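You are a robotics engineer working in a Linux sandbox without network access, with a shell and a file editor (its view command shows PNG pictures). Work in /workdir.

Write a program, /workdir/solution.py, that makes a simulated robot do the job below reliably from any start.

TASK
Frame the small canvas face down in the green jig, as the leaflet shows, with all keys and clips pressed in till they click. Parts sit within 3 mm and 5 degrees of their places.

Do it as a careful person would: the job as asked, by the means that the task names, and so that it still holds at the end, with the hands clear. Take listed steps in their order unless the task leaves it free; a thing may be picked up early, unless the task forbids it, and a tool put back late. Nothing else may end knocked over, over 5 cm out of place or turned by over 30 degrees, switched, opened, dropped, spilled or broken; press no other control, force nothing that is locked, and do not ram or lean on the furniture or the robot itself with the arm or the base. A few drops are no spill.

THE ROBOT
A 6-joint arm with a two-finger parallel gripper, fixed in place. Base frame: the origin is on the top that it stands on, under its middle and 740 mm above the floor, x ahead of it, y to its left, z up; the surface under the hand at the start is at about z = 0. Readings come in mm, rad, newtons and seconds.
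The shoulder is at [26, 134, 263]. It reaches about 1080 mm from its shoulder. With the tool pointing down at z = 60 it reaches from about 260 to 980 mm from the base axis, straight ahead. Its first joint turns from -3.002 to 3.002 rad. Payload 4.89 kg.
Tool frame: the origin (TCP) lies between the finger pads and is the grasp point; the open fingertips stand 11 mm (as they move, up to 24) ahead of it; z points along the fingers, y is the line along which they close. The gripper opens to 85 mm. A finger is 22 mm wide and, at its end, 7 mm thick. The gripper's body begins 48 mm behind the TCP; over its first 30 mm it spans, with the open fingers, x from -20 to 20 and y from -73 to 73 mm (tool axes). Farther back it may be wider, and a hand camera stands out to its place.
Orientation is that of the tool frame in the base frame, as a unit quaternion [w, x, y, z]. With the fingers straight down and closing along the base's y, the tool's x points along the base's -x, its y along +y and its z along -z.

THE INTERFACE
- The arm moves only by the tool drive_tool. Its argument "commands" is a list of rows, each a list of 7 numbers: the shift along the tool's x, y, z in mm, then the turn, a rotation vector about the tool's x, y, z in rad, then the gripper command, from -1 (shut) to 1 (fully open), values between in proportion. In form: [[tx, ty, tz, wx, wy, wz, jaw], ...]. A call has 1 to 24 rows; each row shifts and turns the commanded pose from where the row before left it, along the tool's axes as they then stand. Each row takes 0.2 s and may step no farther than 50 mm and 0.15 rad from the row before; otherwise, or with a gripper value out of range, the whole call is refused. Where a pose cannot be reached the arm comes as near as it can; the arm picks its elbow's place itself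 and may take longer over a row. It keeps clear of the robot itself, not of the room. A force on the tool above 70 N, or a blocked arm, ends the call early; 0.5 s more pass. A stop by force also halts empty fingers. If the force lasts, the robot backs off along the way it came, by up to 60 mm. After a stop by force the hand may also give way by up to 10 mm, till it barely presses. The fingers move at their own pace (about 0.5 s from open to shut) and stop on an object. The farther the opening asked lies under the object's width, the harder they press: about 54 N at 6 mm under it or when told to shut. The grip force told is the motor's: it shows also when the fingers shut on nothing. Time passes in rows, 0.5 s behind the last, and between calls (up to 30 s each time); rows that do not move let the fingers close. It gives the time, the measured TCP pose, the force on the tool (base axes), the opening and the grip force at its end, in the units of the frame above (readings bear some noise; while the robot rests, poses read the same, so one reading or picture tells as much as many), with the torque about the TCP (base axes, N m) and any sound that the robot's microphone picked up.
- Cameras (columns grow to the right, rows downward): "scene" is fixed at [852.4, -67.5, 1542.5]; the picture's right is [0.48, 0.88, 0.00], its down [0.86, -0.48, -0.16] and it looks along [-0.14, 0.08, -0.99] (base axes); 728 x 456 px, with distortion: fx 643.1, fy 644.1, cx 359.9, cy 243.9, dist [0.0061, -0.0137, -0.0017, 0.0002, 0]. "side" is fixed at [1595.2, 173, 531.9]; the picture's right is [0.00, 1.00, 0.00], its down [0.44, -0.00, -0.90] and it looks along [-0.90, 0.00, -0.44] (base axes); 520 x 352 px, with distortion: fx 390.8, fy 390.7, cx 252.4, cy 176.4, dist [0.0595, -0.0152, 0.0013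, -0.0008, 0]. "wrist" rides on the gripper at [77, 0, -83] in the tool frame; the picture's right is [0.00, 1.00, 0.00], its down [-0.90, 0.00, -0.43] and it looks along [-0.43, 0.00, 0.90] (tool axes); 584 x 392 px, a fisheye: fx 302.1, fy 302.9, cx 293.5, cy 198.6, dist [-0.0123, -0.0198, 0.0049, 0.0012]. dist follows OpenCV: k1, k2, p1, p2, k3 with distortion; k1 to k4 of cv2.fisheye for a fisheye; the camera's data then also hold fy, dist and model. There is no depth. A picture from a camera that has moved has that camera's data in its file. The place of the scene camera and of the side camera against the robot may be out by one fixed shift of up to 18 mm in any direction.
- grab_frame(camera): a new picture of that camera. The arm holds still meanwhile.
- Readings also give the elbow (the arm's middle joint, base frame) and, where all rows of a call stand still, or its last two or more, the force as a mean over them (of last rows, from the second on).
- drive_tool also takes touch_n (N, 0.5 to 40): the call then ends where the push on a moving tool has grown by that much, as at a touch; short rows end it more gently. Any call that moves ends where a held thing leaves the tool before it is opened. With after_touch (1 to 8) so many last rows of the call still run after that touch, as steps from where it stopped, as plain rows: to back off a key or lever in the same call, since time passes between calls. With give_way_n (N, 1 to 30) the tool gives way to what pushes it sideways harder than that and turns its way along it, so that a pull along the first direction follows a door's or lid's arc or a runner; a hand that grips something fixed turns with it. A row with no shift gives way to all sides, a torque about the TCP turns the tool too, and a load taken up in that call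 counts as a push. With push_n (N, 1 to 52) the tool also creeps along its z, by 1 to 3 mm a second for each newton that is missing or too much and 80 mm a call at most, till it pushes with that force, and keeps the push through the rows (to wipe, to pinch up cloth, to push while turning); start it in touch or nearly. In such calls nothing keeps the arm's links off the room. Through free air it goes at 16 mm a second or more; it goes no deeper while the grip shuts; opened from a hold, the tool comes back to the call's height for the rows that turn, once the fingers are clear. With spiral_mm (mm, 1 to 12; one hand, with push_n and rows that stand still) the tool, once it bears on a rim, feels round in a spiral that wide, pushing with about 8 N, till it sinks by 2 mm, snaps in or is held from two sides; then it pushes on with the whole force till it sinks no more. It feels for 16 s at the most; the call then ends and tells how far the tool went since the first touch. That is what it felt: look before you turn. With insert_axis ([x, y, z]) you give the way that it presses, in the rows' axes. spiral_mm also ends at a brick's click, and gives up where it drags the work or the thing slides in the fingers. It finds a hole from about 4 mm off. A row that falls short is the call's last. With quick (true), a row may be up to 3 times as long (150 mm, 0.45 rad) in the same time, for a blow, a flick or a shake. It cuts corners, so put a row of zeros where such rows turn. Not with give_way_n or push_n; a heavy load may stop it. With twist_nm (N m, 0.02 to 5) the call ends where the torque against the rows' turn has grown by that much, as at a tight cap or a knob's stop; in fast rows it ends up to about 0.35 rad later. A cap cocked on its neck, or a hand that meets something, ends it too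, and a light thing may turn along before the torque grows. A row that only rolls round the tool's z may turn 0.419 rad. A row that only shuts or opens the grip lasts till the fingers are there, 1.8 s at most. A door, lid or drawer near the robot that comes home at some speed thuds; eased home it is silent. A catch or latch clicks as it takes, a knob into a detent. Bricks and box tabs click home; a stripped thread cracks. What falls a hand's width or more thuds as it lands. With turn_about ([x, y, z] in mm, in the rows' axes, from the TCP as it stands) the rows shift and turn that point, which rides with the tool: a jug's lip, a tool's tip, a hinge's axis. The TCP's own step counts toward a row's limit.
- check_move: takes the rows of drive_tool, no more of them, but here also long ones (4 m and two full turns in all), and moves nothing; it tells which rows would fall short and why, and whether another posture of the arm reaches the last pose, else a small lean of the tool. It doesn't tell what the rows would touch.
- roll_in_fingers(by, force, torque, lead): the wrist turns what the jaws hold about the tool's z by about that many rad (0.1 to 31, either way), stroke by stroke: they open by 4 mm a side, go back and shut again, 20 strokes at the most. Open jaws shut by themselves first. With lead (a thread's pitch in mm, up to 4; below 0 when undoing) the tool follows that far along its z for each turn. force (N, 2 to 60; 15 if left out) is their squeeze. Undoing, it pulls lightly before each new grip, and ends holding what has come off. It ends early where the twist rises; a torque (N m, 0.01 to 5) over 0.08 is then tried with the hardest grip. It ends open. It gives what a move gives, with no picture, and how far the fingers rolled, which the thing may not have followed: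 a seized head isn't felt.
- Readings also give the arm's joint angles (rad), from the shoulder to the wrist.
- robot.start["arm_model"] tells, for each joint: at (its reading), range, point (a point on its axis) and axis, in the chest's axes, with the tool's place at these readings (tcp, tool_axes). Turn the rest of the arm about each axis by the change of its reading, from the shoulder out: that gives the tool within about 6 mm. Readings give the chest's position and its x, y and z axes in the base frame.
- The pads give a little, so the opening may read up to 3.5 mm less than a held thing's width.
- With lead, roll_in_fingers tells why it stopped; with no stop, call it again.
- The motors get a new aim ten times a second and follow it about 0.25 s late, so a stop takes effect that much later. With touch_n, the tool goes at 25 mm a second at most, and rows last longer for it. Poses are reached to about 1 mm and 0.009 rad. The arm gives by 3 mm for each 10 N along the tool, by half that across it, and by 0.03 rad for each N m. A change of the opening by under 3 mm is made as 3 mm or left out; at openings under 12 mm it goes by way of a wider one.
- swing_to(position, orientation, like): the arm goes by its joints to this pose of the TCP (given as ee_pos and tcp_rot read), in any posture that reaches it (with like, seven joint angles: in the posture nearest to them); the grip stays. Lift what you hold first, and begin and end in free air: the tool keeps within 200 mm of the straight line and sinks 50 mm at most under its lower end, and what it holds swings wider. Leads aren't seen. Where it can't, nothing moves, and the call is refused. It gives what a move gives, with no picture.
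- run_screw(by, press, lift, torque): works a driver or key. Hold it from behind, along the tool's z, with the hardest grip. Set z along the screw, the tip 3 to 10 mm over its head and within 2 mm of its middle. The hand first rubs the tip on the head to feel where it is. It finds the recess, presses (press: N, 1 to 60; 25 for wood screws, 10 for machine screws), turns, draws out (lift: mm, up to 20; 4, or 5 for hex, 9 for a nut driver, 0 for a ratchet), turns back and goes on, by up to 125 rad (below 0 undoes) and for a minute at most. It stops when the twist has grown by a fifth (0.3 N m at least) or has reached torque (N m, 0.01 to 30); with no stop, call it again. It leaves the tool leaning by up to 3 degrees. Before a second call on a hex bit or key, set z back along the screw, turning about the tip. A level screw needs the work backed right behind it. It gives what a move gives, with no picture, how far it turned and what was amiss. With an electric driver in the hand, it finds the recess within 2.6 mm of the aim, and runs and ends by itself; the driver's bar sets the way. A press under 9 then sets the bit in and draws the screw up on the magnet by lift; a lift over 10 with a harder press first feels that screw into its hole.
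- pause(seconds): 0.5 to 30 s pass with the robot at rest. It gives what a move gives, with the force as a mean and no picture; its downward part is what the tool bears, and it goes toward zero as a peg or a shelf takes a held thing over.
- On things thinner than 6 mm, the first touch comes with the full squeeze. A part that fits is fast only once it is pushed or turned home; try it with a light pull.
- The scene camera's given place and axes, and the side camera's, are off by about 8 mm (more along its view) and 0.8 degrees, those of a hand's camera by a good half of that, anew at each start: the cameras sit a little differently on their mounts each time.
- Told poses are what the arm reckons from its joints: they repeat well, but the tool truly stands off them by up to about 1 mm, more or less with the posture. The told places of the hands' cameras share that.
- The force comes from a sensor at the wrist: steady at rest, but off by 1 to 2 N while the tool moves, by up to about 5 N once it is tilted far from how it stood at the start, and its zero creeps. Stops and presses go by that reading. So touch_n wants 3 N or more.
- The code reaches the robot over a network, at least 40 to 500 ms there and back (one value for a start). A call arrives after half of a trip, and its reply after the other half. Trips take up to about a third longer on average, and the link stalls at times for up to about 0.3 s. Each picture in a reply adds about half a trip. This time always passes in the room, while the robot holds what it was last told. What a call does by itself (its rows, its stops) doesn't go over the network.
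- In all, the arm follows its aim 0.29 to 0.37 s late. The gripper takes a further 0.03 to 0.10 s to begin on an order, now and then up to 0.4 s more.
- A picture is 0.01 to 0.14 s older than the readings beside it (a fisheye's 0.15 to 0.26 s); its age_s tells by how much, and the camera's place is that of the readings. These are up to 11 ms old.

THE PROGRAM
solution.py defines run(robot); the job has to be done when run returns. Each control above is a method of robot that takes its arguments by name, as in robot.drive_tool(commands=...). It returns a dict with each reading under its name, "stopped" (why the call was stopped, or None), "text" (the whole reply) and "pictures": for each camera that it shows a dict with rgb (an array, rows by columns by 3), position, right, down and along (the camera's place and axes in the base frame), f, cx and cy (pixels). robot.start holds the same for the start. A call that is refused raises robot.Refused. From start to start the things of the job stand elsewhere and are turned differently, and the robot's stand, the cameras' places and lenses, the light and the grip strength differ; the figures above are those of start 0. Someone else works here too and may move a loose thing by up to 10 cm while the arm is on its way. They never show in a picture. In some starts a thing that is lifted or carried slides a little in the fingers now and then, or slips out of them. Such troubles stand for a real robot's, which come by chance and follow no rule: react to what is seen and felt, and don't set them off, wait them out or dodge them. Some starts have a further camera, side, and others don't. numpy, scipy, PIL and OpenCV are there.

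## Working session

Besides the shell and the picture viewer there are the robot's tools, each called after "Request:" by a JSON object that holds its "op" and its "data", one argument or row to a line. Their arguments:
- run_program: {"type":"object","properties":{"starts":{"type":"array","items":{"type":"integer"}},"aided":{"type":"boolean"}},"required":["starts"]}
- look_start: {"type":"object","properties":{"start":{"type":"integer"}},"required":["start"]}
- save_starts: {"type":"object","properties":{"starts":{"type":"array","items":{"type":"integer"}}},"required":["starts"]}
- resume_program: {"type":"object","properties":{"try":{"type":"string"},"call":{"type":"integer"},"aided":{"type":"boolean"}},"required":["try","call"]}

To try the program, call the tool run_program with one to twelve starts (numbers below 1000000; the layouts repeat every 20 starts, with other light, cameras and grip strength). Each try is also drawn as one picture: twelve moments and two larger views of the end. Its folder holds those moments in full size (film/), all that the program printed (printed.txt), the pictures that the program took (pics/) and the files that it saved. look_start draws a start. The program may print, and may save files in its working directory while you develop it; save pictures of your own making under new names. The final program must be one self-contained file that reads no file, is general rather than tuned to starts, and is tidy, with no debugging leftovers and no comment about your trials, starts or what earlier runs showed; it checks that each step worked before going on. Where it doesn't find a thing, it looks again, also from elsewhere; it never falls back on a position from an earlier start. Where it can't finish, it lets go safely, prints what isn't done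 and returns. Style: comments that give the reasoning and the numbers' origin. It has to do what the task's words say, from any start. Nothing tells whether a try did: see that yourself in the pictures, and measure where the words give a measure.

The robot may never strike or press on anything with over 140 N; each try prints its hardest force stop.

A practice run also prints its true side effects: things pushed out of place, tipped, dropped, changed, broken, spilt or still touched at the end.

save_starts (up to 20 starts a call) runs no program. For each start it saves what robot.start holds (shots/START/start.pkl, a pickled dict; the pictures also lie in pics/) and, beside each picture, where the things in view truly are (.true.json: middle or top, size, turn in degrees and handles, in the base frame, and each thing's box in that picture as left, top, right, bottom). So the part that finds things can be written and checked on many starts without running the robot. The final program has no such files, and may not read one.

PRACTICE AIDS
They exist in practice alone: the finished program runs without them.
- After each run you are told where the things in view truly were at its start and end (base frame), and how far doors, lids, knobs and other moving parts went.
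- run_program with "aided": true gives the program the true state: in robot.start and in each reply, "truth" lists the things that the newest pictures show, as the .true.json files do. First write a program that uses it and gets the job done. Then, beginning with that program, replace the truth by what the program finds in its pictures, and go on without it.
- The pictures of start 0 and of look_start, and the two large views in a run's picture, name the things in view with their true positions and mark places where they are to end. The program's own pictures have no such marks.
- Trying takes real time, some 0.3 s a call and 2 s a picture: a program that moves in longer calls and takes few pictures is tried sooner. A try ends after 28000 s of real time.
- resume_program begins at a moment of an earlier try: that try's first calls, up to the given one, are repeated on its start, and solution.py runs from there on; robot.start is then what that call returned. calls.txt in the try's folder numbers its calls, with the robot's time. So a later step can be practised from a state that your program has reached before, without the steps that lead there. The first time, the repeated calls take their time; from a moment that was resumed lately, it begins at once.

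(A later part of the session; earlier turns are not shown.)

```bash
cd /workdir; cat src/p6* src/p7*
```

```text
# ----------------------------------------------------------------------------------------
# The workplace: what stands where, looking about and getting about
# ----------------------------------------------------------------------------------------

SIGHT = np.array([-math.sin(rad(18)), 0, math.cos(rad(18))])  # middle of the view past the fingers
COUNT = {LONG: 2, SHORT: 2, RACK: 1, PICTURE: 1, KEYS: 4, CLIPS: 4}


def leaflet_boxes(pose, doubt):
    """Board, foot and the struts behind the board, grown by the doubt in their place."""
    half = BOARD_WIDTH / 2
    return [Box(pose @ BOARD, (-half, 0, -3), (half, BOARD_LENGTH, 0), doubt),
            Box(pose, (-half - doubt, -doubt, 0), (half + doubt, FOOT_DEPTH + doubt, 3)),
            Box(pose, (-half + 60, 100, 0), (half - 60, 165, 170))]


def smallest_gap(boxes, centres, radii):
    """For each pose's balls, the smallest gap to the boxes; beyond 50 mm is of no interest."""
    gap = np.full(len(centres), 50.0)
    low, high = (centres - radii[:, None]).min(0), (centres + radii[:, None]).max(0)
    for box in boxes:
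        near = np.all((low < box.pose[:3, 3] + box.extent + 12) & (high > box.pose[:3, 3] - box.extent - 12), 1)
        if near.any():
            gap = np.minimum(gap, (box.gap(centres[:, near]) - radii[near]).min(1))
    return gap


class Workplace:
    def __init__(self, robot):
        self.robot, self.arm = robot, Arm(robot)
        self.mount, self.gain = np.eye(4), 1.0
        self.jig = self.leaflet = None
        self.doubt = 15.0  # in the leaflet's place, till the camera is calibrated
        self.things = []
        self.held = self.grasp = None  # the part in the hand, and the tool's pose in its axes

    # ---- room to move

    def fixtures(self):
        """The jig, the robot's base plate and the chest behind the bench (160 high)."""
        blocks = [Box(self.jig, *np.sort([low * corner, high * corner], 0)) for corner in lattice([-1, 1], [-1, 1], [1])
                  for low, high in ((np.array([105, 125, 0]), np.array([174, 144, BLOCK_TOP])),
                                    (np.array([155, 75, 0]), np.array([174, 144, BLOCK_TOP])))]
        return blocks + [Box(self.jig, (-180, -150, 0), (180, 150, PLATE_TOP)), BASE_PLATE,
                         Box(self.jig, (-410, 472, 0), (410, 1100, 165))]

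    def boxes(self, *skip, leaflet=True):
        boxes = self.fixtures() + (leaflet_boxes(self.leaflet, self.doubt) if leaflet else [])
        return boxes + [box for thing in self.things if thing not in (*skip, self.held) for box in thing.boxes()]

    def swing_range(self, boxes):
        """How far the first joint can turn either way before the shoulder, which sticks out
        at the height of the leaflet's top, would meet something."""
        now = posture(self.arm.aim[None])[0][0, 0]
        swings = now + 0.01 * np.arange(-300, 301)
        shoulder = SHOULDER + SHOULDER_OFFSET * np.c_[-np.sin(swings), np.cos(swings), 0 * swings]
        gap = np.min([box.gap(shoulder) for box in boxes if box.pose[2, 3] + box.extent[2] > 160], 0)
        blocked = swings[gap < min(SHOULDER_RADIUS + LINK_MARGIN, gap[300] - 0.5)]
        return blocked[blocked < now].max(initial=-3), blocked[blocked > now].min(initial=3)

    def room(self, poses, opening, boxes, spare=0.0, load=np.zeros((0, 3))):
        """The smallest gap between the robot and anything else at each pose; -99 out of range.
        The hand, and the points of a load (tool frame), are taken `spare` mm larger."""
        poses = np.asarray(poses)
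        joints, links, sizes = posture(poses)
        least, most = self.swing_range(boxes)
        valid = np.flatnonzero(in_range(joints) & (joints[:, 0] > least) & (joints[:, 0] < most))
        gap = np.full(len(poses), -99.0)
        if len(valid):
            hand = np.vstack([hand_balls(opening), at_height(load, 0)])
            points = hand[:, :3] @ poses[valid, :3, :3].transpose(0, 2, 1) + poses[valid, None, :3, 3]
            centres, radii = np.concatenate([links[valid], points], 1), np.r_[sizes + LINK_MARGIN, hand[:, 3] + spare]
            height = (centres[..., 2] - radii).min(1)
            gap[valid] = np.minimum(smallest_gap(boxes, centres, radii), np.where(height < 0, height, np.inf))
            own = np.flatnonzero(hand[:, 3])
            balls = np.concatenate([links[valid, -WRIST_BALLS:], points[:, own]], 1)
            gap[valid[~clear_of_itself(links[valid], balls, np.r_[sizes[-WRIST_BALLS:], hand[own, 3]])]] = -99.0
        return gap

    def ground_at(self, point):
        """Height of what a small part would lie on there."""
        boxes = self.fixtures()[:-2] + [box for thing in self.things if not thing.kind.small and thing is not self.held
                                        for box in thing.boxes()]
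        heights = np.arange(0.0, 60.0, 0.5)
        column = np.c_[np.tile(point[:2], (len(heights), 1)), heights]
        return heights[np.min([box.gap(column) for box in boxes], 0) <= 0.01].max(initial=0.0)

    def routes(self, start, goal, hanging):
        """Lists of stops between two poses, the low and direct ones first: a part that slips
        should not fall far. `hanging` are the points of hand and load, in the tool frame."""
        def lifted(pose, height):
            return raised(pose, max(0.0, height - apply(pose, hanging)[:, 2].min()))

        def bearing(point):
            return math.atan2(*(point - SHOULDER)[1::-1])

        low = 32.0 if self.held else 56.0  # over mouldings on the bench; over clips on the frame
        middle = tool_poses(posture(np.array([start, goal]))[0].mean(0)[None])[0]
        detours = [apply(self.jig, spot) for spot in ((0, 0, 0), (260, 40, 0), (0, -130, 0), (-230, -110, 0), (380, 200, 0))]
        for heights, vias in (((low, 45, 56, 90), [None]), ((45, 70), detours), ((170, 310), [None] + detours)):
            for height in sorted({max(h, low) for h in heights}):
                for first in sorted({low, height}, reverse=True):
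                    up, top = lifted(start, first), lifted(goal, height)
                    for via in vias:
                        if via is None:
                            yield [up, top]
                            continue
                        for like in (middle, start, goal):
                            attitude = turn(z=bearing(via) - bearing(like[:3, 3])) @ like
                            yield [up, lifted(moved(attitude, via + UP * min(up[2, 3], top[2, 3])), height), top]

    def travel(self, goal):
        """Goes to a pose in free air by a way on which nothing is touched."""
        arm = self.arm
        arm.rezero()
        opening, boxes = max(arm.width, 0.0), self.boxes()
        load = self.held.points(inv(self.grasp)) if self.held else np.zeros((0, 3))
        hanging = np.vstack([finger_points(opening), load])
        step, angle = (30.0, 0.1) if self.held else (45.0, 0.13)
        # Where the ends themselves are tight, the way from and to them may be as tight.
        at_start, at_goal = np.minimum(self.room([arm.aim, goal], opening, boxes, 0, load), 0) - 0.5
        refusals = 0
        for stops in self.routes(arm.aim, goal, hanging):
            if not np.isfinite(posture(np.array(stops))[0]).all():
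                continue
            # The arm lags 0.3 s and cuts corners, so it halts for a row at each.
            across = [pose for a, b in zip(stops, stops[1:]) for pose in (*glide(a, b, hanging, step, angle), b)]
            rise, sink = [*line(arm.aim, stops[0], 20.0), stops[0]], line(stops[-1], goal, 15.0)
            leeway = min(0.0, self.room(stops[:1], opening, boxes)[0] - 0.5)
            if (self.room(across, opening, boxes, 5, load).min() < leeway
                    or self.room(rise, opening, boxes, 0, load).min() < at_start
                    or self.room(sink, opening, boxes, 0, load).min() < at_goal):
                continue
            path = rise * int(distance(arm.aim, stops[0]) > 0.5) + across
            path += [stops[-1], *sink] * int(distance(stops[-1], goal) > 0.5)
            if arm.can_follow(path):
                arm.follow(path)
                return
            refusals += 1
            if refusals > 5:
                break
        raise Failed("no clear way")

    # ---- looking

    def snap(self):
        """A picture from the hand. It is up to 0.26 s old, so the arm rests first."""
        self.arm.rest(1)
        view = View(self.robot.grab_frame(camera="wrist")["pictures"]["wrist"], self.mount, self.gain)
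        view.hide_hand(self.arm.pose, self.arm.width)
        return view

    def look(self, point, span, yaw=None, slant=0.0, toward=np.zeros(3)):
        """Looks at a point from `span` mm, as nearly from above (or at that slant, toward that
        side) as the room allows, else from farther off. A yaw says which way is up in the picture."""
        poses, costs = [], []
        for heading, lean in lattice(np.radians(range(0, 360, 15)), np.radians([-68, -55, -42, -30, -18, -5, 8, 22])):
            pose = hand_pose((0, 0, 0), heading, lean)
            wanted = norm(turn_between(self.arm.aim, pose)) * 0.1 if yaw is None else 1 - math.cos(heading - yaw)
            for far in (1.0, 1.35, 1.8):
                poses.append(moved(pose, point - pose[:3, :3] @ (HAND_CAMERA + far * span * SIGHT)))
                costs.append(abs(abs(lean + rad(18)) - slant) + wanted - toward @ pose[:3, :3] @ SIGHT + 1.2 * (far - 1))
        costs = np.where(self.room(poses, self.arm.opening, self.boxes(), 6) > 0, costs, np.inf)
        for _ in range(4):
            if not np.isfinite(costs.min()):
                break
            pose = poses[costs.argmin()]
            try:
                self.travel(pose)
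                return self.snap()
            except Failed:
                if self.arm.stopped:
                    raise
                costs[[distance(pose, other) < 0.4 * span for other in poses]] = np.inf
        raise Failed("no place to look from")

    def screen(self, view):
        """Takes the leaflet out of a picture: it is as white as a key, and has clips printed on it."""
        for box in leaflet_boxes(self.leaflet, 1.5)[:2]:
            view.hide_sheet(box)
        return view

    def loose(self, kind):
        return [thing for thing in self.things if thing.kind is kind and not thing.placed and thing is not self.held]

    def update(self, view, kinds=COUNT, focus=None):
        """Brings the list of loose things up to date with what a picture shows well."""
        def well_seen(thing):
            points = np.vstack([thing.points(), thing.point + lattice([-20, 20], [-20, 20], [0])])
            return (view.shows(view.project(points)).mean() > 0.95 and not hidden(thing.point)
                    and norm((thing.point - view.pose[:3, 3])[:2]) < 0.6 * view.pose[2, 3])

        def hidden(point):
            ray = np.linspace(point, view.pose[:3, 3], 60)
            return min(box.gap(ray).min() for box in leaflet_boxes(self.leaflet, 4) + [BASE_PLATE]) < 4

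        def ruled_out(kind, point):
            sight = (point - view.pose[:3, 3]) / norm(point - view.pose[:3, 3])
            return any(norm(np.cross(thing.point - point, sight)) < 17
                       for thing in self.things if thing.placed and thing.kind is kind)

        def merge(found, sorts):
            for new in found:
                new.sure = well_seen(new)
            for old in sorted((thing for kind in sorts for thing in self.loose(kind)), key=lambda t: t is not focus):
                same = [new for new in found if new.kind is old.kind and norm(new.point - old.point) < old.kind.apart]
                if same:
                    new = same[0]
                    found.remove(new)
                    if new.sure or old is focus or new.match > old.match and not old.sure:
                        old.pose, old.match, old.sure, old.view = new.pose, new.match, new.sure, view
                elif well_seen(old):
                    self.things.remove(old)
            self.things += found
            for kind in sorts:  # with all of a kind accounted for, poor matches are something else
                if sum(t.kind is kind and (t.placed or t.sure and t.match > 0.88) for t in self.things) >= COUNT[kind]:
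                    self.things = [t for t in self.things if t not in self.loose(kind) or t.match > 0.88 or t is focus]

        self.screen(view)
        large = [kind for kind in kinds if not kind.small]
        if large:
            taken = self.fixtures()[:8] + [box for thing in self.things if thing.placed for box in thing.boxes()]
            merge(find_large(view, self.jig, large, taken), large)
        for kind in kinds:
            if kind.small:
                merge(find_small(view, self.jig, kind, self.ground_at, ruled_out), [kind])

    def survey(self, spots, span=340, slant=0.0):
        self.arm.grip(85)
        for x, y in spots:
            try:
                self.update(self.look(apply(self.jig, (x, y, 0)), span, slant=slant))
            except Failed as trouble:
                print("could not look at a part of the bench:", trouble)
                self.back_off()

    def back_off(self):
        """After a stop: straight up a little, so that the next way starts in free air."""
        if self.arm.stopped:
            self.arm.nudge(25 * UP, 10)

    # ---- first bearings

    def look_round(self, swing):
        """Three pictures all round from 420 mm up, well above the leaflet. Only the hand rolls:
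        a swing of the arm could push the leaflet over with the shoulder."""
        arm = self.arm

        def lookout(angle, roll):
            return shift(*SHOULDER[:2]) @ turn(z=angle) @ hand_pose((520, SIDE_OFFSET, 420), roll)

        now = posture(arm.pose[None])[0][0]
        arm.move(raised(arm.aim, max(0.0, 340 - arm.aim[2, 3])))
        arm.move(lookout(now[0], -now[5]))
        rolls = np.array([-2.1, 0, 2.1]) * (1 if now[5] > 0 else -1)
        count = 1 + math.ceil(max(abs(swing - now[0]) / 0.08, abs(rolls[0] + now[5]) / 0.1))
        arm.follow([lookout(*x) for x in np.linspace((now[0], -now[5]), (swing, rolls[0]), count)])
        views = []
        for roll in rolls:
            arm.move(lookout(swing, roll))
            views.append(self.snap())
        return views

    def get_bearings(self):
        """Finds the jig and the leaflet, and scales brightness by the bench's grey."""
        self.arm.grip(85)
        swing = posture(self.arm.pose[None])[0][0, 0]
        for _ in range(4):
            views = self.look_round(swing)
            self.jig = find_jig(views)
            if self.jig is not None:
                # From a little left of the jig the leaflet's face is seen, not its back.
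                beside = math.atan2(*(self.jig[:3, 3] - SHOULDER)[1::-1]) + 0.15
                if swing <= beside + 0.1:
                    break
                swing = beside
            else:
                swing += math.copysign(0.4, 0.5 - swing)  # on toward the middle of the bench
        if self.jig is None:
            raise Failed("the jig was not found")
        around = ground_grid(self.jig, (700, 430), 6.0)
        greys = [grey[shown] for grey, shown in (view.from_above(view.channel((0, 1, 0)), around) for view in views)]
        self.gain = BENCH_GREY / np.percentile(np.concatenate(greys), 20)
        for view in views:
            view.rgb *= self.gain
        self.leaflet, _ = find_leaflet(views, self.jig)
        if apply(inv(self.jig), self.leaflet[:3, 3])[1] < 0:
            self.jig = self.jig @ turn(z=math.pi)
        return views

    def calibrate(self, views):
        """The hand camera sits about 5 mm and half a degree off its told place. The jig's
        blocks, seen from all round, near and far, show by how much. Looks that are barred by
        the doubt in the leaflet's place are made up for once that is known better."""
        plan = [((0, 0), 300, 0, 0), ((140, 110), 150, 0.8, 0.4), ((0, 0), 270, 1.6, 0.3), ((140, -110), 150, -0.6, 0.0),
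                ((0, 0), 270, -1.6, 0.3), ((140, -110), 150, -2.6, 0.4), ((0, 0), 300, -3.1, 0)]
        high, views = views, list(views)
        for _ in range(2):
            barred = []
            for (x, y), span, yaw, slant in plan:
                try:
                    views.append(self.look(apply(self.jig, (x, y, BLOCK_TOP)), span, yaw_of(self.jig) + yaw, slant))
                except Failed:
                    self.back_off()
                    barred.append(((x, y), span, yaw, slant))
            self.jig, share, change = fit_outline(JIG, self.jig, views, (8, 8, 0.7, 0, 0, 0.03),
                                                  (10, 8, 5, 3, 2, 1.5, 1.5), (5, 5, 5, 0.01, 0.01, 0.01))
            self.mount = self.mount @ change
            self.jig[2, 3] = 0.0
            for view in views:
                view.pose = view.told @ self.mount
            self.leaflet, _ = find_leaflet(high, self.jig, self.leaflet)
            self.doubt, plan = 4.0, barred
        if share < 0.6:
            raise Failed("the camera could not be calibrated on the jig")
        return views


# ----------------------------------------------------------------------------------------
# Ways to take hold of the parts
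# ----------------------------------------------------------------------------------------

# A pair of faces for the jaws, in the part's axes: the line along which they close, groups
# of points that the pads should cover, the part's width there (0 if it is not known), the
# opening to come in with, planes (normal, offset) that the fingers must stay beyond, and
# how good a hold it is.
Faces = namedtuple("Faces", "axis contacts width opening planes worth")
Grasp = namedtuple("Grasp", "tool opening width worth")  # the tool's pose is in the part's axes
LEANS = np.radians([0, -15, 15, -30, 30, -45, 45, -58, 58])


def spread(middle, half, count=5):
    return middle + np.linspace(-half, half, count)


def bar_faces(axis, middle, width, openings, floors, top, worth):
    """Both sides of a bar round a point; the fingertips stay above a floor."""
    contacts = middle + lattice(spread(0, 9), spread((top + floors[0]) / 2, (top - floors[0]) / 2 - 1)) @ [np.cross(axis, Z), Z]
    return [Faces(axis, [contacts], width, opening, [(Z, floor)], worth - 0.02 * (openings[0] - opening))
            for opening in openings for floor in floors]


# Mouldings are taken above the lip and near the middle, so that they hang level. Where they
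# lie close together only the 7 mm thin ends of the fingers go between them.
MOULDING_FACES = [faces for x in (0, -25, 25, -55, 55) for faces in
                  bar_faces(Y, x * X, MOULDING_WIDTH, (46, 40), (10, 17.5), MOULDING_HEIGHT, 1 - abs(x) / 130)]
# The canvas lies face down, so the fingertips stay 6 mm above its cloth.
CROSSBAR_FACES = [faces for y in (0, -28, 28) for faces in
                  bar_faces(X, y * Y, CROSSBAR_WIDTH, (36,), (6,), CANVAS_HEIGHT, 1 - abs(y) / 100)]
STRETCHER_FACES = [faces for axis, x, y in [(X, -106, 0), (X, 106, 0)] + [(Y, *p) for p in lattice([-34, 34], [-76, 76])]
                   for faces in bar_faces(axis, x * X + y * Y, STRETCHER_WIDTH, (42,), (5.5,), CANVAS_HEIGHT, 0.8)]
KEY_FACES = [Faces(X, [lattice([0], spread(0, 6), spread(0, 7, 8))], 20, 32, [], 1.6),
             Faces(Y, [lattice([x], [0], spread(0, 7, 8)) for x in (-9, 9)], 14.4, 27, [], 1.3),
             Faces(Z, [lattice(spread(0, 8), spread(0, 4), [0])], KEY_HEIGHT, 28, [], 1.0)]
ABOVE_TAB = (Z, TAB_THICKNESS + 1.2)
KNOB_FACES = [Faces(X, [lattice([0], spread(0, 3), spread(7.2, 4.2))], KNOB_WIDTH, 26, [ABOVE_TAB], 1.3),
              Faces(Y, [lattice(spread(0, 3), [0], spread(7.2, 4.2))], KNOB_WIDTH, 26, [], 1.2)]
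TAB_FACES = [Faces(Z, [lattice(spread(19, 7), spread(0, 5), [0.8])], TAB_THICKNESS, 16, [(X, 9.0)], 1.0)]

# Any hold will do to set a part aside. To put it in, the fingers must also clear the frame.
ANY_FACES = {LONG: MOULDING_FACES, SHORT: MOULDING_FACES, PICTURE: CROSSBAR_FACES + STRETCHER_FACES,
             KEYS: KEY_FACES, CLIPS: KNOB_FACES + TAB_FACES}
FITTING_FACES = {LONG: (MOULDING_FACES, []), SHORT: (MOULDING_FACES, []), PICTURE: (CROSSBAR_FACES, []),
                 KEYS: (KEY_FACES[:2], [(Z, 0.5)]), CLIPS: (KNOB_FACES, [ABOVE_TAB])}
HANDY_WAYS_UP = {LONG: [Z], SHORT: [Z], PICTURE: [Z], KEYS: [Z, -Z], CLIPS: [Y, -Y]}


def rough_faces(part):
    """The jaws across a small part from any side. It turns as they shut, so such a hold only
    serves to take it out of a corner."""
    if not part.kind.small:
        return []
    core = lattice(*[spread(0, 5, 3)] * 3) + (6.8 * Z if part.kind is CLIPS else 0)
    faces = []
    for yaw in np.radians(range(0, 180, 15)):
        axis = apply(turn(z=yaw), X) @ part.pose[:3, :3]
        low, high = np.percentile(part.kind.look.corners @ axis, [0, 100])
        contacts = core + np.outer((low + high) / 2 - core @ axis, axis)
        faces.append(Faces(axis, [contacts], 0, 4 * math.ceil((high - low + 7) / 4), [], 0.5))
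    return faces


def ground_plane(kind, up, clearance):
    """The plane just above what a small part rests on, when `up` (its axes) is upward."""
    return up, (kind.look.corners @ up).min() + clearance


def pinches(faces, up, planes):
    """For each lean about the closing line: the fingers set so that the pads cover the most,
    and set a little to either side of that, in case something is in the way."""
    if abs(up @ faces.axis) > 0.62:
        return
    down = faces.axis * (up @ faces.axis) - up
    contacts = np.array(faces.contacts)
    middle = contacts.mean((0, 1))
    tips = lattice(np.arange(-14, 14.1, 1.0), np.arange(-8, 14, 0.25))
    fingers = finger_points(faces.opening) - finger_reach(faces.opening) * Z
    for lean in LEANS:
        z = apply(turn(*lean * faces.axis), down / norm(down))
        axes = np.array([np.cross(faces.axis, z), faces.axis, z])
        points = middle + tips @ axes[::2]
        free = np.ones(len(tips), bool)
        for normal, offset in faces.planes + planes:
            free &= points @ normal + (fingers @ axes @ normal).min() >= offset
        across, ahead = np.moveaxis((contacts - middle) @ axes[::2].T - tips[free, None, None], -1, 0)
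        cover = (np.minimum(11 - np.abs(across), -ahead) / 2).clip(0, 1).mean(-1).min(-1)
        hold = cover - 0.005 * np.abs(tips[free, 0]) + 0.003 * tips[free, 1]
        if hold.max(initial=0) < 0.2:
            continue
        aside = tips[free, 0] - tips[free, 0][hold.argmax()]
        for band in [aside == 0] + [aside > 4, aside < -4] * (faces.width <= 20):
            k = np.where(band, hold, 0).argmax()
            for side in (1, -1) if band[k] and hold[k] >= 0.2 else ():
                tool = shift(*points[free][k] - finger_reach(faces.width) * z)
                tool[:3, :3] = axes.T * [side, side, 1]
                yield Grasp(tool, faces.opening, faces.width, faces.worth * hold[k] - 0.2 * abs(lean))


def grasps_of(part, faces, planes):
    up = part.pose[2, :3]
    # A small part that leans on something is also tried with the fingertips above that.
    clearances = [0.9, 6.0] if np.abs(up).max() < 0.98 else [0.9]
    grounds = [[ground_plane(part.kind, up, c)] for c in clearances] if part.kind.small else [[]]
    return [grasp for pair in faces for ground in grounds for grasp in pinches(pair, up, planes + ground)]
```

```bash
cd /workdir; cat src/p8*
```

```text
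# ----------------------------------------------------------------------------------------
# Handling: taking, carrying and setting down parts, and making room for that
# ----------------------------------------------------------------------------------------

Plan = namedtuple("Plan", "part grasp goal worth")
LEAST_ROOM = 0.3  # the holds and the links' balls bring their own margins
# Places to look from, in the jig's axes; from 340 mm up each shows about 450 mm square.
RIGHT_SIDE = [(60, 190), (330, 330), (470, 130), (330, -60)]
LEFT_SIDE = [(-280, 20), (-460, -10), (-250, 260)]


class Handler(Workplace):
    def __init__(self, robot):
        super().__init__(robot)
        self.leaflet_home = None
        self.source = None  # how the held part lay before it was taken
        self.held_width = None  # what the jaws read on it, where it lies square in them
        self.release = 85.0  # the opening that frees it
        self.trim = np.eye(4)  # what the commands must differ by to put it where it is meant

    # ---- planning

    def hold_room(self, poses, grasps, boxes):
        """The room for the arm with each hold (columns) on a part at each pose (rows), and above it."""
        tools = np.asarray(poses)[:, None] @ np.array([grasp.tool for grasp in grasps]).reshape(-1, 4, 4)
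        openings, gap = np.array([grasp.opening for grasp in grasps]), np.zeros(tools.shape[:2])
        for opening in set(openings):
            these = tools[:, openings == opening].reshape(-1, 4, 4)
            gaps = np.minimum(self.room(these, opening, boxes), self.room(raised(these, 45), opening, boxes, 4))
            gap[:, openings == opening] = gaps.reshape(len(tools), -1)
        return gap

    def reachable(self, part, grasps, boxes):
        """The holds with room for the arm where the part lies, best first; room adds to their worth."""
        gaps = self.hold_room([part.pose], grasps, boxes)[0]
        grasps = [g._replace(worth=g.worth + 0.06 * min(gap, 5)) for g, gap in zip(grasps, gaps) if gap > LEAST_ROOM]
        return sorted(grasps, key=lambda grasp: -grasp.worth)

    def can_take(self, part, boxes, rough=True):
        return any(self.reachable(part, grasps_of(part, faces, []), boxes)
                   for faces in [ANY_FACES[part.kind]] + [rough_faces(part)] * rough)

    def plan(self, part, grasps, goals, boxes):
        """The best of the reachable holds that also has room at one of the goals, which are
        listed in order of liking. Little rolling of the wrist is liked too. None if there is none."""
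        for first in range(0, len(grasps) if len(goals) else 0, 12):
            some = grasps[first:first + 12]
            room = self.hold_room(goals, some, boxes)
            if room.max() > LEAST_ROOM:
                tools = np.array([part.pose, *goals])[:, None] @ np.array([grasp.tool for grasp in some])
                roll = posture(tools.reshape(-1, 4, 4))[0][:, 5].reshape(tools.shape[:2])
                worth = 0.02 * (np.minimum(room, 8) - 8 - np.abs(roll[1:] - roll[0])) + [grasp.worth for grasp in some]
                worth = np.where(room > LEAST_ROOM, worth - np.linspace(0, 0.2, len(goals))[:, None], -np.inf)
                row, column = np.unravel_index(worth.argmax(), worth.shape)
                return Plan(part, some[column], goals[row], worth.max())
        return None

    def free_spots(self, part, attitude, near, boxes):
        """Poses on the bare bench, nearest first, where the part can be taken from any side."""
        points = apply(self.jig, at_height(lattice(np.arange(-540, 541, 20), np.arange(-160, 421, 20)), 0))
        reach = norm((points - SHOULDER)[:, :2], axis=1)
        clear = np.min([box.gap(points + 8 * UP) for box in boxes], 0)
        spots, poses = [], []
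        for point in sorted(points[(reach > 370) & (reach < 840) & (clear > 42)], key=lambda point: norm(point - near)):
            bearing = math.atan2(*(point - SHOULDER)[1::-1])
            if (any(norm(point - spot) < 55 for spot in spots) or
                    self.room([hand_pose(point + 30 * UP, bearing + yaw) for yaw in (-1.6, 0, 1.6)], 32, boxes).min() < 0):
                continue
            turned = [turn(z=rad(yaw)) @ attitude for yaw in (0, 30, -30, 60, -60, 90, -90, 135, -135, 180)]
            if part.kind.small:
                here = [part.kind.look.resting(pose, point) for pose in turned]
            else:
                here = [pose for pose in (level(point, yaw_of(pose)) for pose in turned)
                        if np.all(np.abs(apply(inv(self.jig), part.points(pose))[:, :2] - BENCH_MIDDLE) < BENCH_HALF - 20)
                        and all(box.gap(part.points(pose)).min() > 20 for box in boxes)]
            spots += [point] * bool(here)
            poses += here
            if len(spots) >= 10:
                break
        return poses

    def plan_aside(self, part, boxes, avoid=(), pick=list):
        """A plan to lay a part on one of the free spots that `pick` leaves. A key is stood
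        upright on the way and a clip laid on its side, where a hold allows that."""
        up = part.pose[2, :3]
        ways = [(new_up, ANY_FACES[part.kind]) for new_up in HANDY_WAYS_UP[part.kind] if new_up @ up > -0.5]
        ways.sort(key=lambda way: -way[0] @ up)
        ways += [(up, ANY_FACES[part.kind] + rough_faces(part))] * part.kind.small
        for new_up, faces in ways:
            planes = [ground_plane(part.kind, new_up, 0.9)] if part.kind.small else []
            grasps = self.reachable(part, grasps_of(part, faces, planes), boxes)
            spots = self.free_spots(part, righted(part.pose, new_up), part.point, boxes + list(avoid)) if grasps else []
            plan = spots and self.plan(part, grasps, pick(spots), boxes)
            if plan:
                return plan
        return None

    # ---- finding a part again

    def inspect(self, part):
        """A fresh look from close by, for someone may have moved the part or its neighbours."""
        if not part.kind.small:
            self.arm.grip(85)
        view = self.look(part.point, 175 if part.kind.small else 320)
        self.update(view, [KEYS, CLIPS] if part.kind.small else COUNT, part)
        if part.view is not view:
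            self.forget(part)
            self.search_near(part.point)
            raise Failed(f"a {part.kind.name} was not where it had been")

    def forget(self, part):
        if part in self.things:
            self.things.remove(part)

    def search_near(self, point):
        self.arm.grip(85)
        self.update(self.look(point * [1, 1, 0], 340))

    def search(self, kind):
        """Looks over the bench till a part of this kind turns up; then again from other sides."""
        sides = LEFT_SIDE + RIGHT_SIDE if kind in (LONG, SHORT) else RIGHT_SIDE + LEFT_SIDE
        everywhere = [tuple(spot) for spot in lattice([0, 220, -220, 440, -440], [0, 190, -140, 360])]
        for spots, span, slant in ((sides + [(0, 0)], 340, 0.0), (everywhere, 260, 0.4)):
            for spot in spots:
                likely = [part for part in self.loose(kind) if part.match > 0.8]
                missing = COUNT[kind] - len(likely) - sum(thing.placed and thing.kind is kind for thing in self.things)
                if likely and (missing <= 0 or min(part.failures for part in likely) < 1):
                    return
                self.survey([spot], span, slant)
        if not self.loose(kind):
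            raise Failed(f"no {kind.name} is to be found")

    # ---- taking and setting down

    def take(self, part, grasp):
        """Looks once more from just above the part, then closes the jaws on it."""
        self.arm.grip(grasp.opening)
        hover = self.hover_height(part, grasp)
        self.travel(raised(part.pose @ grasp.tool, hover))
        view = self.snap()
        if part.kind.small:
            pose, match = fit_solid(part.kind.look, part.pose, [view], (1.5, 1.5, 0, 0, 0, 0.1), 3)
            pose = fit_solid(part.kind.look, pose, [part.view, view], (1.5, 1.5, 0, 0, 0, 0.1))[0]
        else:
            pose, match, _ = fit_outline(part.kind.look, part.pose, [view], (1.5, 1.5, 0, 0, 0, 0.01), (3, 2, 1.5))
        if match < 0.4 or distance(pose, part.pose) > 5:
            part.failures += 0.3
            raise Failed(f"a {part.kind.name} was not where it had been")
        part.pose = pose
        self.close_on(part, grasp)

    def hover_height(self, part, grasp):
        """How far over its hold the hand has the fingertips 12 mm above the part."""
        return part.points()[:, 2].max() + 12 - apply(part.pose @ grasp.tool, finger_points(grasp.opening))[:, 2].min()

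    def close_on(self, part, grasp):
        arm, tool, hover = self.arm, part.pose @ grasp.tool, self.hover_height(part, grasp)
        arm.settle(raised(tool, hover), 0.5)
        above = arm.aim
        try:
            if arm.nudge((2.5 - hover) * UP, 3.0, touch_n=4) and arm.pose[2, 3] > tool[2, 3] + 3.5:
                raise Failed(f"the fingers met something beside a {part.kind.name}")
            arm.settle(tool, 0.4, 2.0)
            arm.grip(0)
            # The pads give, so the opening may read up to 3.5 mm short.
            if not max(grasp.width - 3.5, 0.4) < arm.width < (grasp.width + 1.5 if grasp.width else grasp.opening - 2):
                raise Failed(f"the jaws did not close on a {part.kind.name} as they should")
        except Failed:
            part.failures += 1
            arm.grip(grasp.opening)
            arm.move(above, 10)
            raise
        # Closing has centred the part and squared it to the pads; the rest is as measured.
        off = inv(tool) @ arm.pose
        self.grasp = grasp.tool @ shift(off[0, 3], 0, off[2, 3]) @ turn(y=turn_between(np.eye(4), off)[1])
        self.held, self.source, self.release = part, part.pose, grasp.opening
        self.held_width = arm.width if grasp.width else None

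    @property
    def held_pose(self):
        return self.arm.pose @ inv(self.grasp)

    def feel_hold(self):
        if self.arm.width < 0.8 or self.held_width and abs(self.arm.width - self.held_width) > 1.5:
            self.held_width = None
            raise Failed(f"a {self.held.kind.name} has slipped in the fingers")

    def bring(self, pose):
        """Carries the held part to about a pose in free air. A large part may have slid or turned
        in the plane of the pads, so it is looked at. Of a small one the camera sees too little
        to tell; there the feel of putting it in has to do."""
        self.travel(pose @ self.grasp)
        self.feel_hold()
        if not self.held.kind.small:
            closing = np.abs(self.grasp[:3, 1])
            leeway = np.r_[np.interp(closing, [0, 1], [2.5, 0.2]), np.interp(closing, [0, 1], [0.003, 0.06])]
            pose, share, _ = fit_outline(self.held.kind.look, self.held_pose, [self.snap()], leeway, (6, 4, 2, 1.5))
            if share > 0.6:
                self.grasp = inv(pose) @ self.arm.pose

    def poise(self, pose):
        """Puts the held part exactly at a pose nearby."""
        self.arm.settle(pose @ self.grasp)
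        self.trim = self.arm.aim @ inv(pose @ self.grasp)

    def guide(self, pose, step, **guard):
        """Moves the poised part on, `step` mm a row."""
        return self.arm.move(self.trim @ pose @ self.grasp, step, step / 100, **guard)

    def let_go(self):
        part, arm = self.held, self.arm
        part.pose = self.held_pose
        arm.grip(self.release)
        self.held = None
        arm.nudge(22 * UP, 8)

    def set_down(self, goal):
        self.bring(raised(goal, 14))
        self.poise(raised(goal, 14))
        self.guide(raised(goal, -1), 2.5, touch_n=4)
        self.let_go()

    def set_aside(self, part, avoid=()):
        self.inspect(part)
        plan = self.plan_aside(part, self.boxes(part), avoid)
        if not plan:
            part.failures += 1
            raise Failed(f"a {part.kind.name} is in the way and out of reach")
        self.take(part, plan.grasp)
        self.set_down(plan.goal)

    def in_the_way(self, boxes):
        return [thing for thing in self.things if not thing.placed and thing.kind is not RACK
                and min(box.gap(thing.points()).min() for box in boxes) < 0]

    def recover(self, trouble):
        """After a failed step: the hand free, empty and in the air, and a lost part looked for."""
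        arm, part = self.arm, self.held
        if not part:
            return self.back_off()
        part.pose = self.held_pose
        arm.nudge((15 + GIVE * max(arm.force[2], 0)) * UP, 5)
        if arm.width < 0.8 or "left the tool" in trouble:
            self.held = None
            self.forget(part)
            self.search_near(part.point)
        else:
            part.failures += 0.5
            self.put_back()

    def put_back(self):
        """Lays the held part on a free spot, the same side up as before, or where it was."""
        part = self.held
        goals = self.free_spots(part, righted(part.pose, self.source[2, :3]), part.point, self.boxes()) + [self.source]
        room = self.room(np.array(goals) @ self.grasp, self.release, self.boxes(), -1)
        for goal in [goal for goal, gap in zip(goals, room) if gap > 0][:3] + [self.source]:
            try:
                return self.set_down(goal)
            except Failed:
                if self.arm.stopped:
                    raise
        raise Failed(f"there is no way to set the {part.kind.name} down")

    # ---- the leaflet

    def locate_leaflet(self):
        """Looks at the leaflet from in front."""
        self.arm.grip(85)
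        for x, span in ((60, 330), (150, 300), (0, 380)):
            try:
                view = self.look(apply(self.leaflet @ BOARD, (x, 130, 0)), span, slant=0.7, toward=self.leaflet[:3, 1])
            except Failed:
                self.back_off()
                continue
            pose, share = find_leaflet([view], self.jig, self.leaflet)
            if share > 0.7:
                self.leaflet = pose
                return

    def leaflet_places(self):
        """Other places for the leaflet: square behind the jig, or turned as it is now."""
        now = inv(self.jig) @ self.leaflet
        places = [level((x, y, 0), yaw) for x, y, yaw in
                  lattice(np.arange(-80, 201, 15), np.arange(170, 276, 15), np.radians([-6, 0, 6]))]
        places += [shift(x, y) @ now for x, y in lattice(np.arange(-90, 151, 15), np.arange(-60, 61, 15))]
        return self.jig @ np.array(places)

    def leaflet_ways(self, places):
        """Ways to the places, straight or round one corner: [(cost, stops)], shortest first."""
        now, ways = inv(self.jig) @ self.leaflet, []
        for place in inv(self.jig) @ places:
            cost = distance(now, place) + 150 * norm(turn_between(now, place))
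            ways.append((cost, [place]))
            for corner in ((now[0, 3], place[1, 3], 0), (place[0, 3], now[1, 3], 0)):
                if min(norm(corner - now[:3, 3]), norm(corner - place[:3, 3])) > 20:
                    ways.append((cost + 30, [moved(place, corner), place]))
        return [(cost, [self.jig @ stop for stop in stops]) for cost, stops in sorted(ways, key=lambda way: way[0])]

    def leaflet_path(self, stops, step):
        return [pose for a, b in zip([self.leaflet] + stops, stops) for pose in line(a, b, step, step / 500)]

    def swept(self, stops):
        return [Box(pose, (-BOARD_WIDTH / 2, 0, 0), (BOARD_WIDTH / 2, FOOT_DEPTH, 30))
                for pose in [self.leaflet] + self.leaflet_path(stops, 20)]

    def run_into(self, swept):
        """The loose parts that the leaflet would come too near to; it may move off from one."""
        gaps = [(thing, [box.gap(thing.points()).min() for box in swept])
                for thing in self.things if not thing.placed and norm(thing.point - swept[0].pose[:3, 3]) < 600]
        return [thing for thing, gap in gaps if min(gap) < min(6, gap[0] - 1)]

    def leaflet_grasp(self, stops):
        """A hold on the board's top edge that the arm can keep all the way, or None."""
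        path = [self.leaflet] + self.leaflet_path(stops, 40)
        others = self.boxes(leaflet=False)
        tools = np.array([BOARD @ shift(x, BOARD_LENGTH - 24 + finger_reach(3), -1.5) @ turn(x=math.pi / 2) @ turn(z=flip)
                          for x in (80, 30, 130, -20, 180) for flip in (0, math.pi)])
        room = np.min([self.room(pose @ tools @ shift(z=-back), 40, others + leaflet_boxes(pose, 0))
                       for pose in path for back in (0, 50)], 0)
        return tools[(np.minimum(room, 10) - 0.3 * np.arange(len(tools))).argmax()] if room.max() > 1 else None

    def shift_leaflet(self, places, helps, part=None):
        """Slides the leaflet to the nearest of the places that `helps`, judged by the boxes of
        all things with the leaflet there. The `part` that it is done for is not among these."""
        self.locate_leaflet()
        fixed = self.fixtures() + [box for thing in self.things if thing.kind is RACK for box in thing.boxes()]
        body = np.vstack([box.points(30) for box in leaflet_boxes(np.eye(4), 0)])

        def clearance(poses):
            points = np.vstack([apply(pose, body) for pose in poses])
            return np.array([box.gap(points).min() for box in fixed])

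        least = np.minimum(np.minimum(clearance([self.leaflet]), clearance([self.leaflet_home])) - 1, 4)
        verdicts, best = {}, None
        for cost, stops in self.leaflet_ways(places):
            if best and cost > best[0]:
                break
            if not verdicts.get(stops[-1].tobytes(), True) or any(clearance(self.leaflet_path(stops, 30)) < least):
                continue
            moving = self.run_into(self.swept(stops))
            cost += sum(70 if thing.kind.small else 200 for thing in moving)
            if best and cost > best[0]:
                continue
            place = stops[-1].tobytes()
            if place not in verdicts:
                verdicts[place] = helps(self.boxes(part, *moving, leaflet=False) + leaflet_boxes(stops[-1], 8))
            if verdicts[place] and self.leaflet_grasp(stops) is not None:
                best = cost, stops
        if not best:
            raise Failed("there is no better place for the leaflet")
        self.slide_leaflet(best[1])

    def slide_leaflet(self, stops):
        """The leaflet stays on the bench all the way, so it cannot be dropped."""
        arm = self.arm
        swept, after = self.swept(stops), leaflet_boxes(stops[-1], 8)
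        # Parts that it would run into or hem in go first; one that cannot be taken is pushed along.
        hemmed = [thing for thing in self.in_the_way([Box(stops[-1], (-300, -80, 0), (300, 260, 50))]) if thing.kind.small
                  and not self.can_take(thing, self.boxes(thing, leaflet=False) + after, rough=False)]
        for thing in dict.fromkeys(self.run_into(swept) + hemmed):
            if thing.failures < 2 and thing.kind is not RACK and self.plan_aside(thing, self.boxes(thing), swept + after):
                self.set_aside(thing, swept + after)
        tool = self.leaflet_grasp(stops)
        if tool is None:
            raise Failed("the leaflet is out of reach")
        arm.grip(40)
        self.travel(self.leaflet @ tool @ shift(z=-50))
        try:
            if arm.move(self.leaflet @ tool, 4, touch_n=4):
                raise Failed("the fingers met the leaflet")
            arm.grip(0)
            if not 1 < arm.width < 6:
                raise Failed("the jaws did not close on the leaflet")
            tool = inv(self.leaflet) @ arm.aim
            try:
                if arm.follow(np.array(self.leaflet_path(stops, 5)) @ tool, touch_n=12):
                    raise Failed("the leaflet met something")
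            finally:
                foot = arm.pose @ inv(tool)
                self.leaflet = level(foot[:3, 3] * [1, 1, 0], yaw_of(foot))
        finally:
            arm.grip(40)
            arm.move(arm.aim @ shift(z=-50), 10)
        self.locate_leaflet()
```

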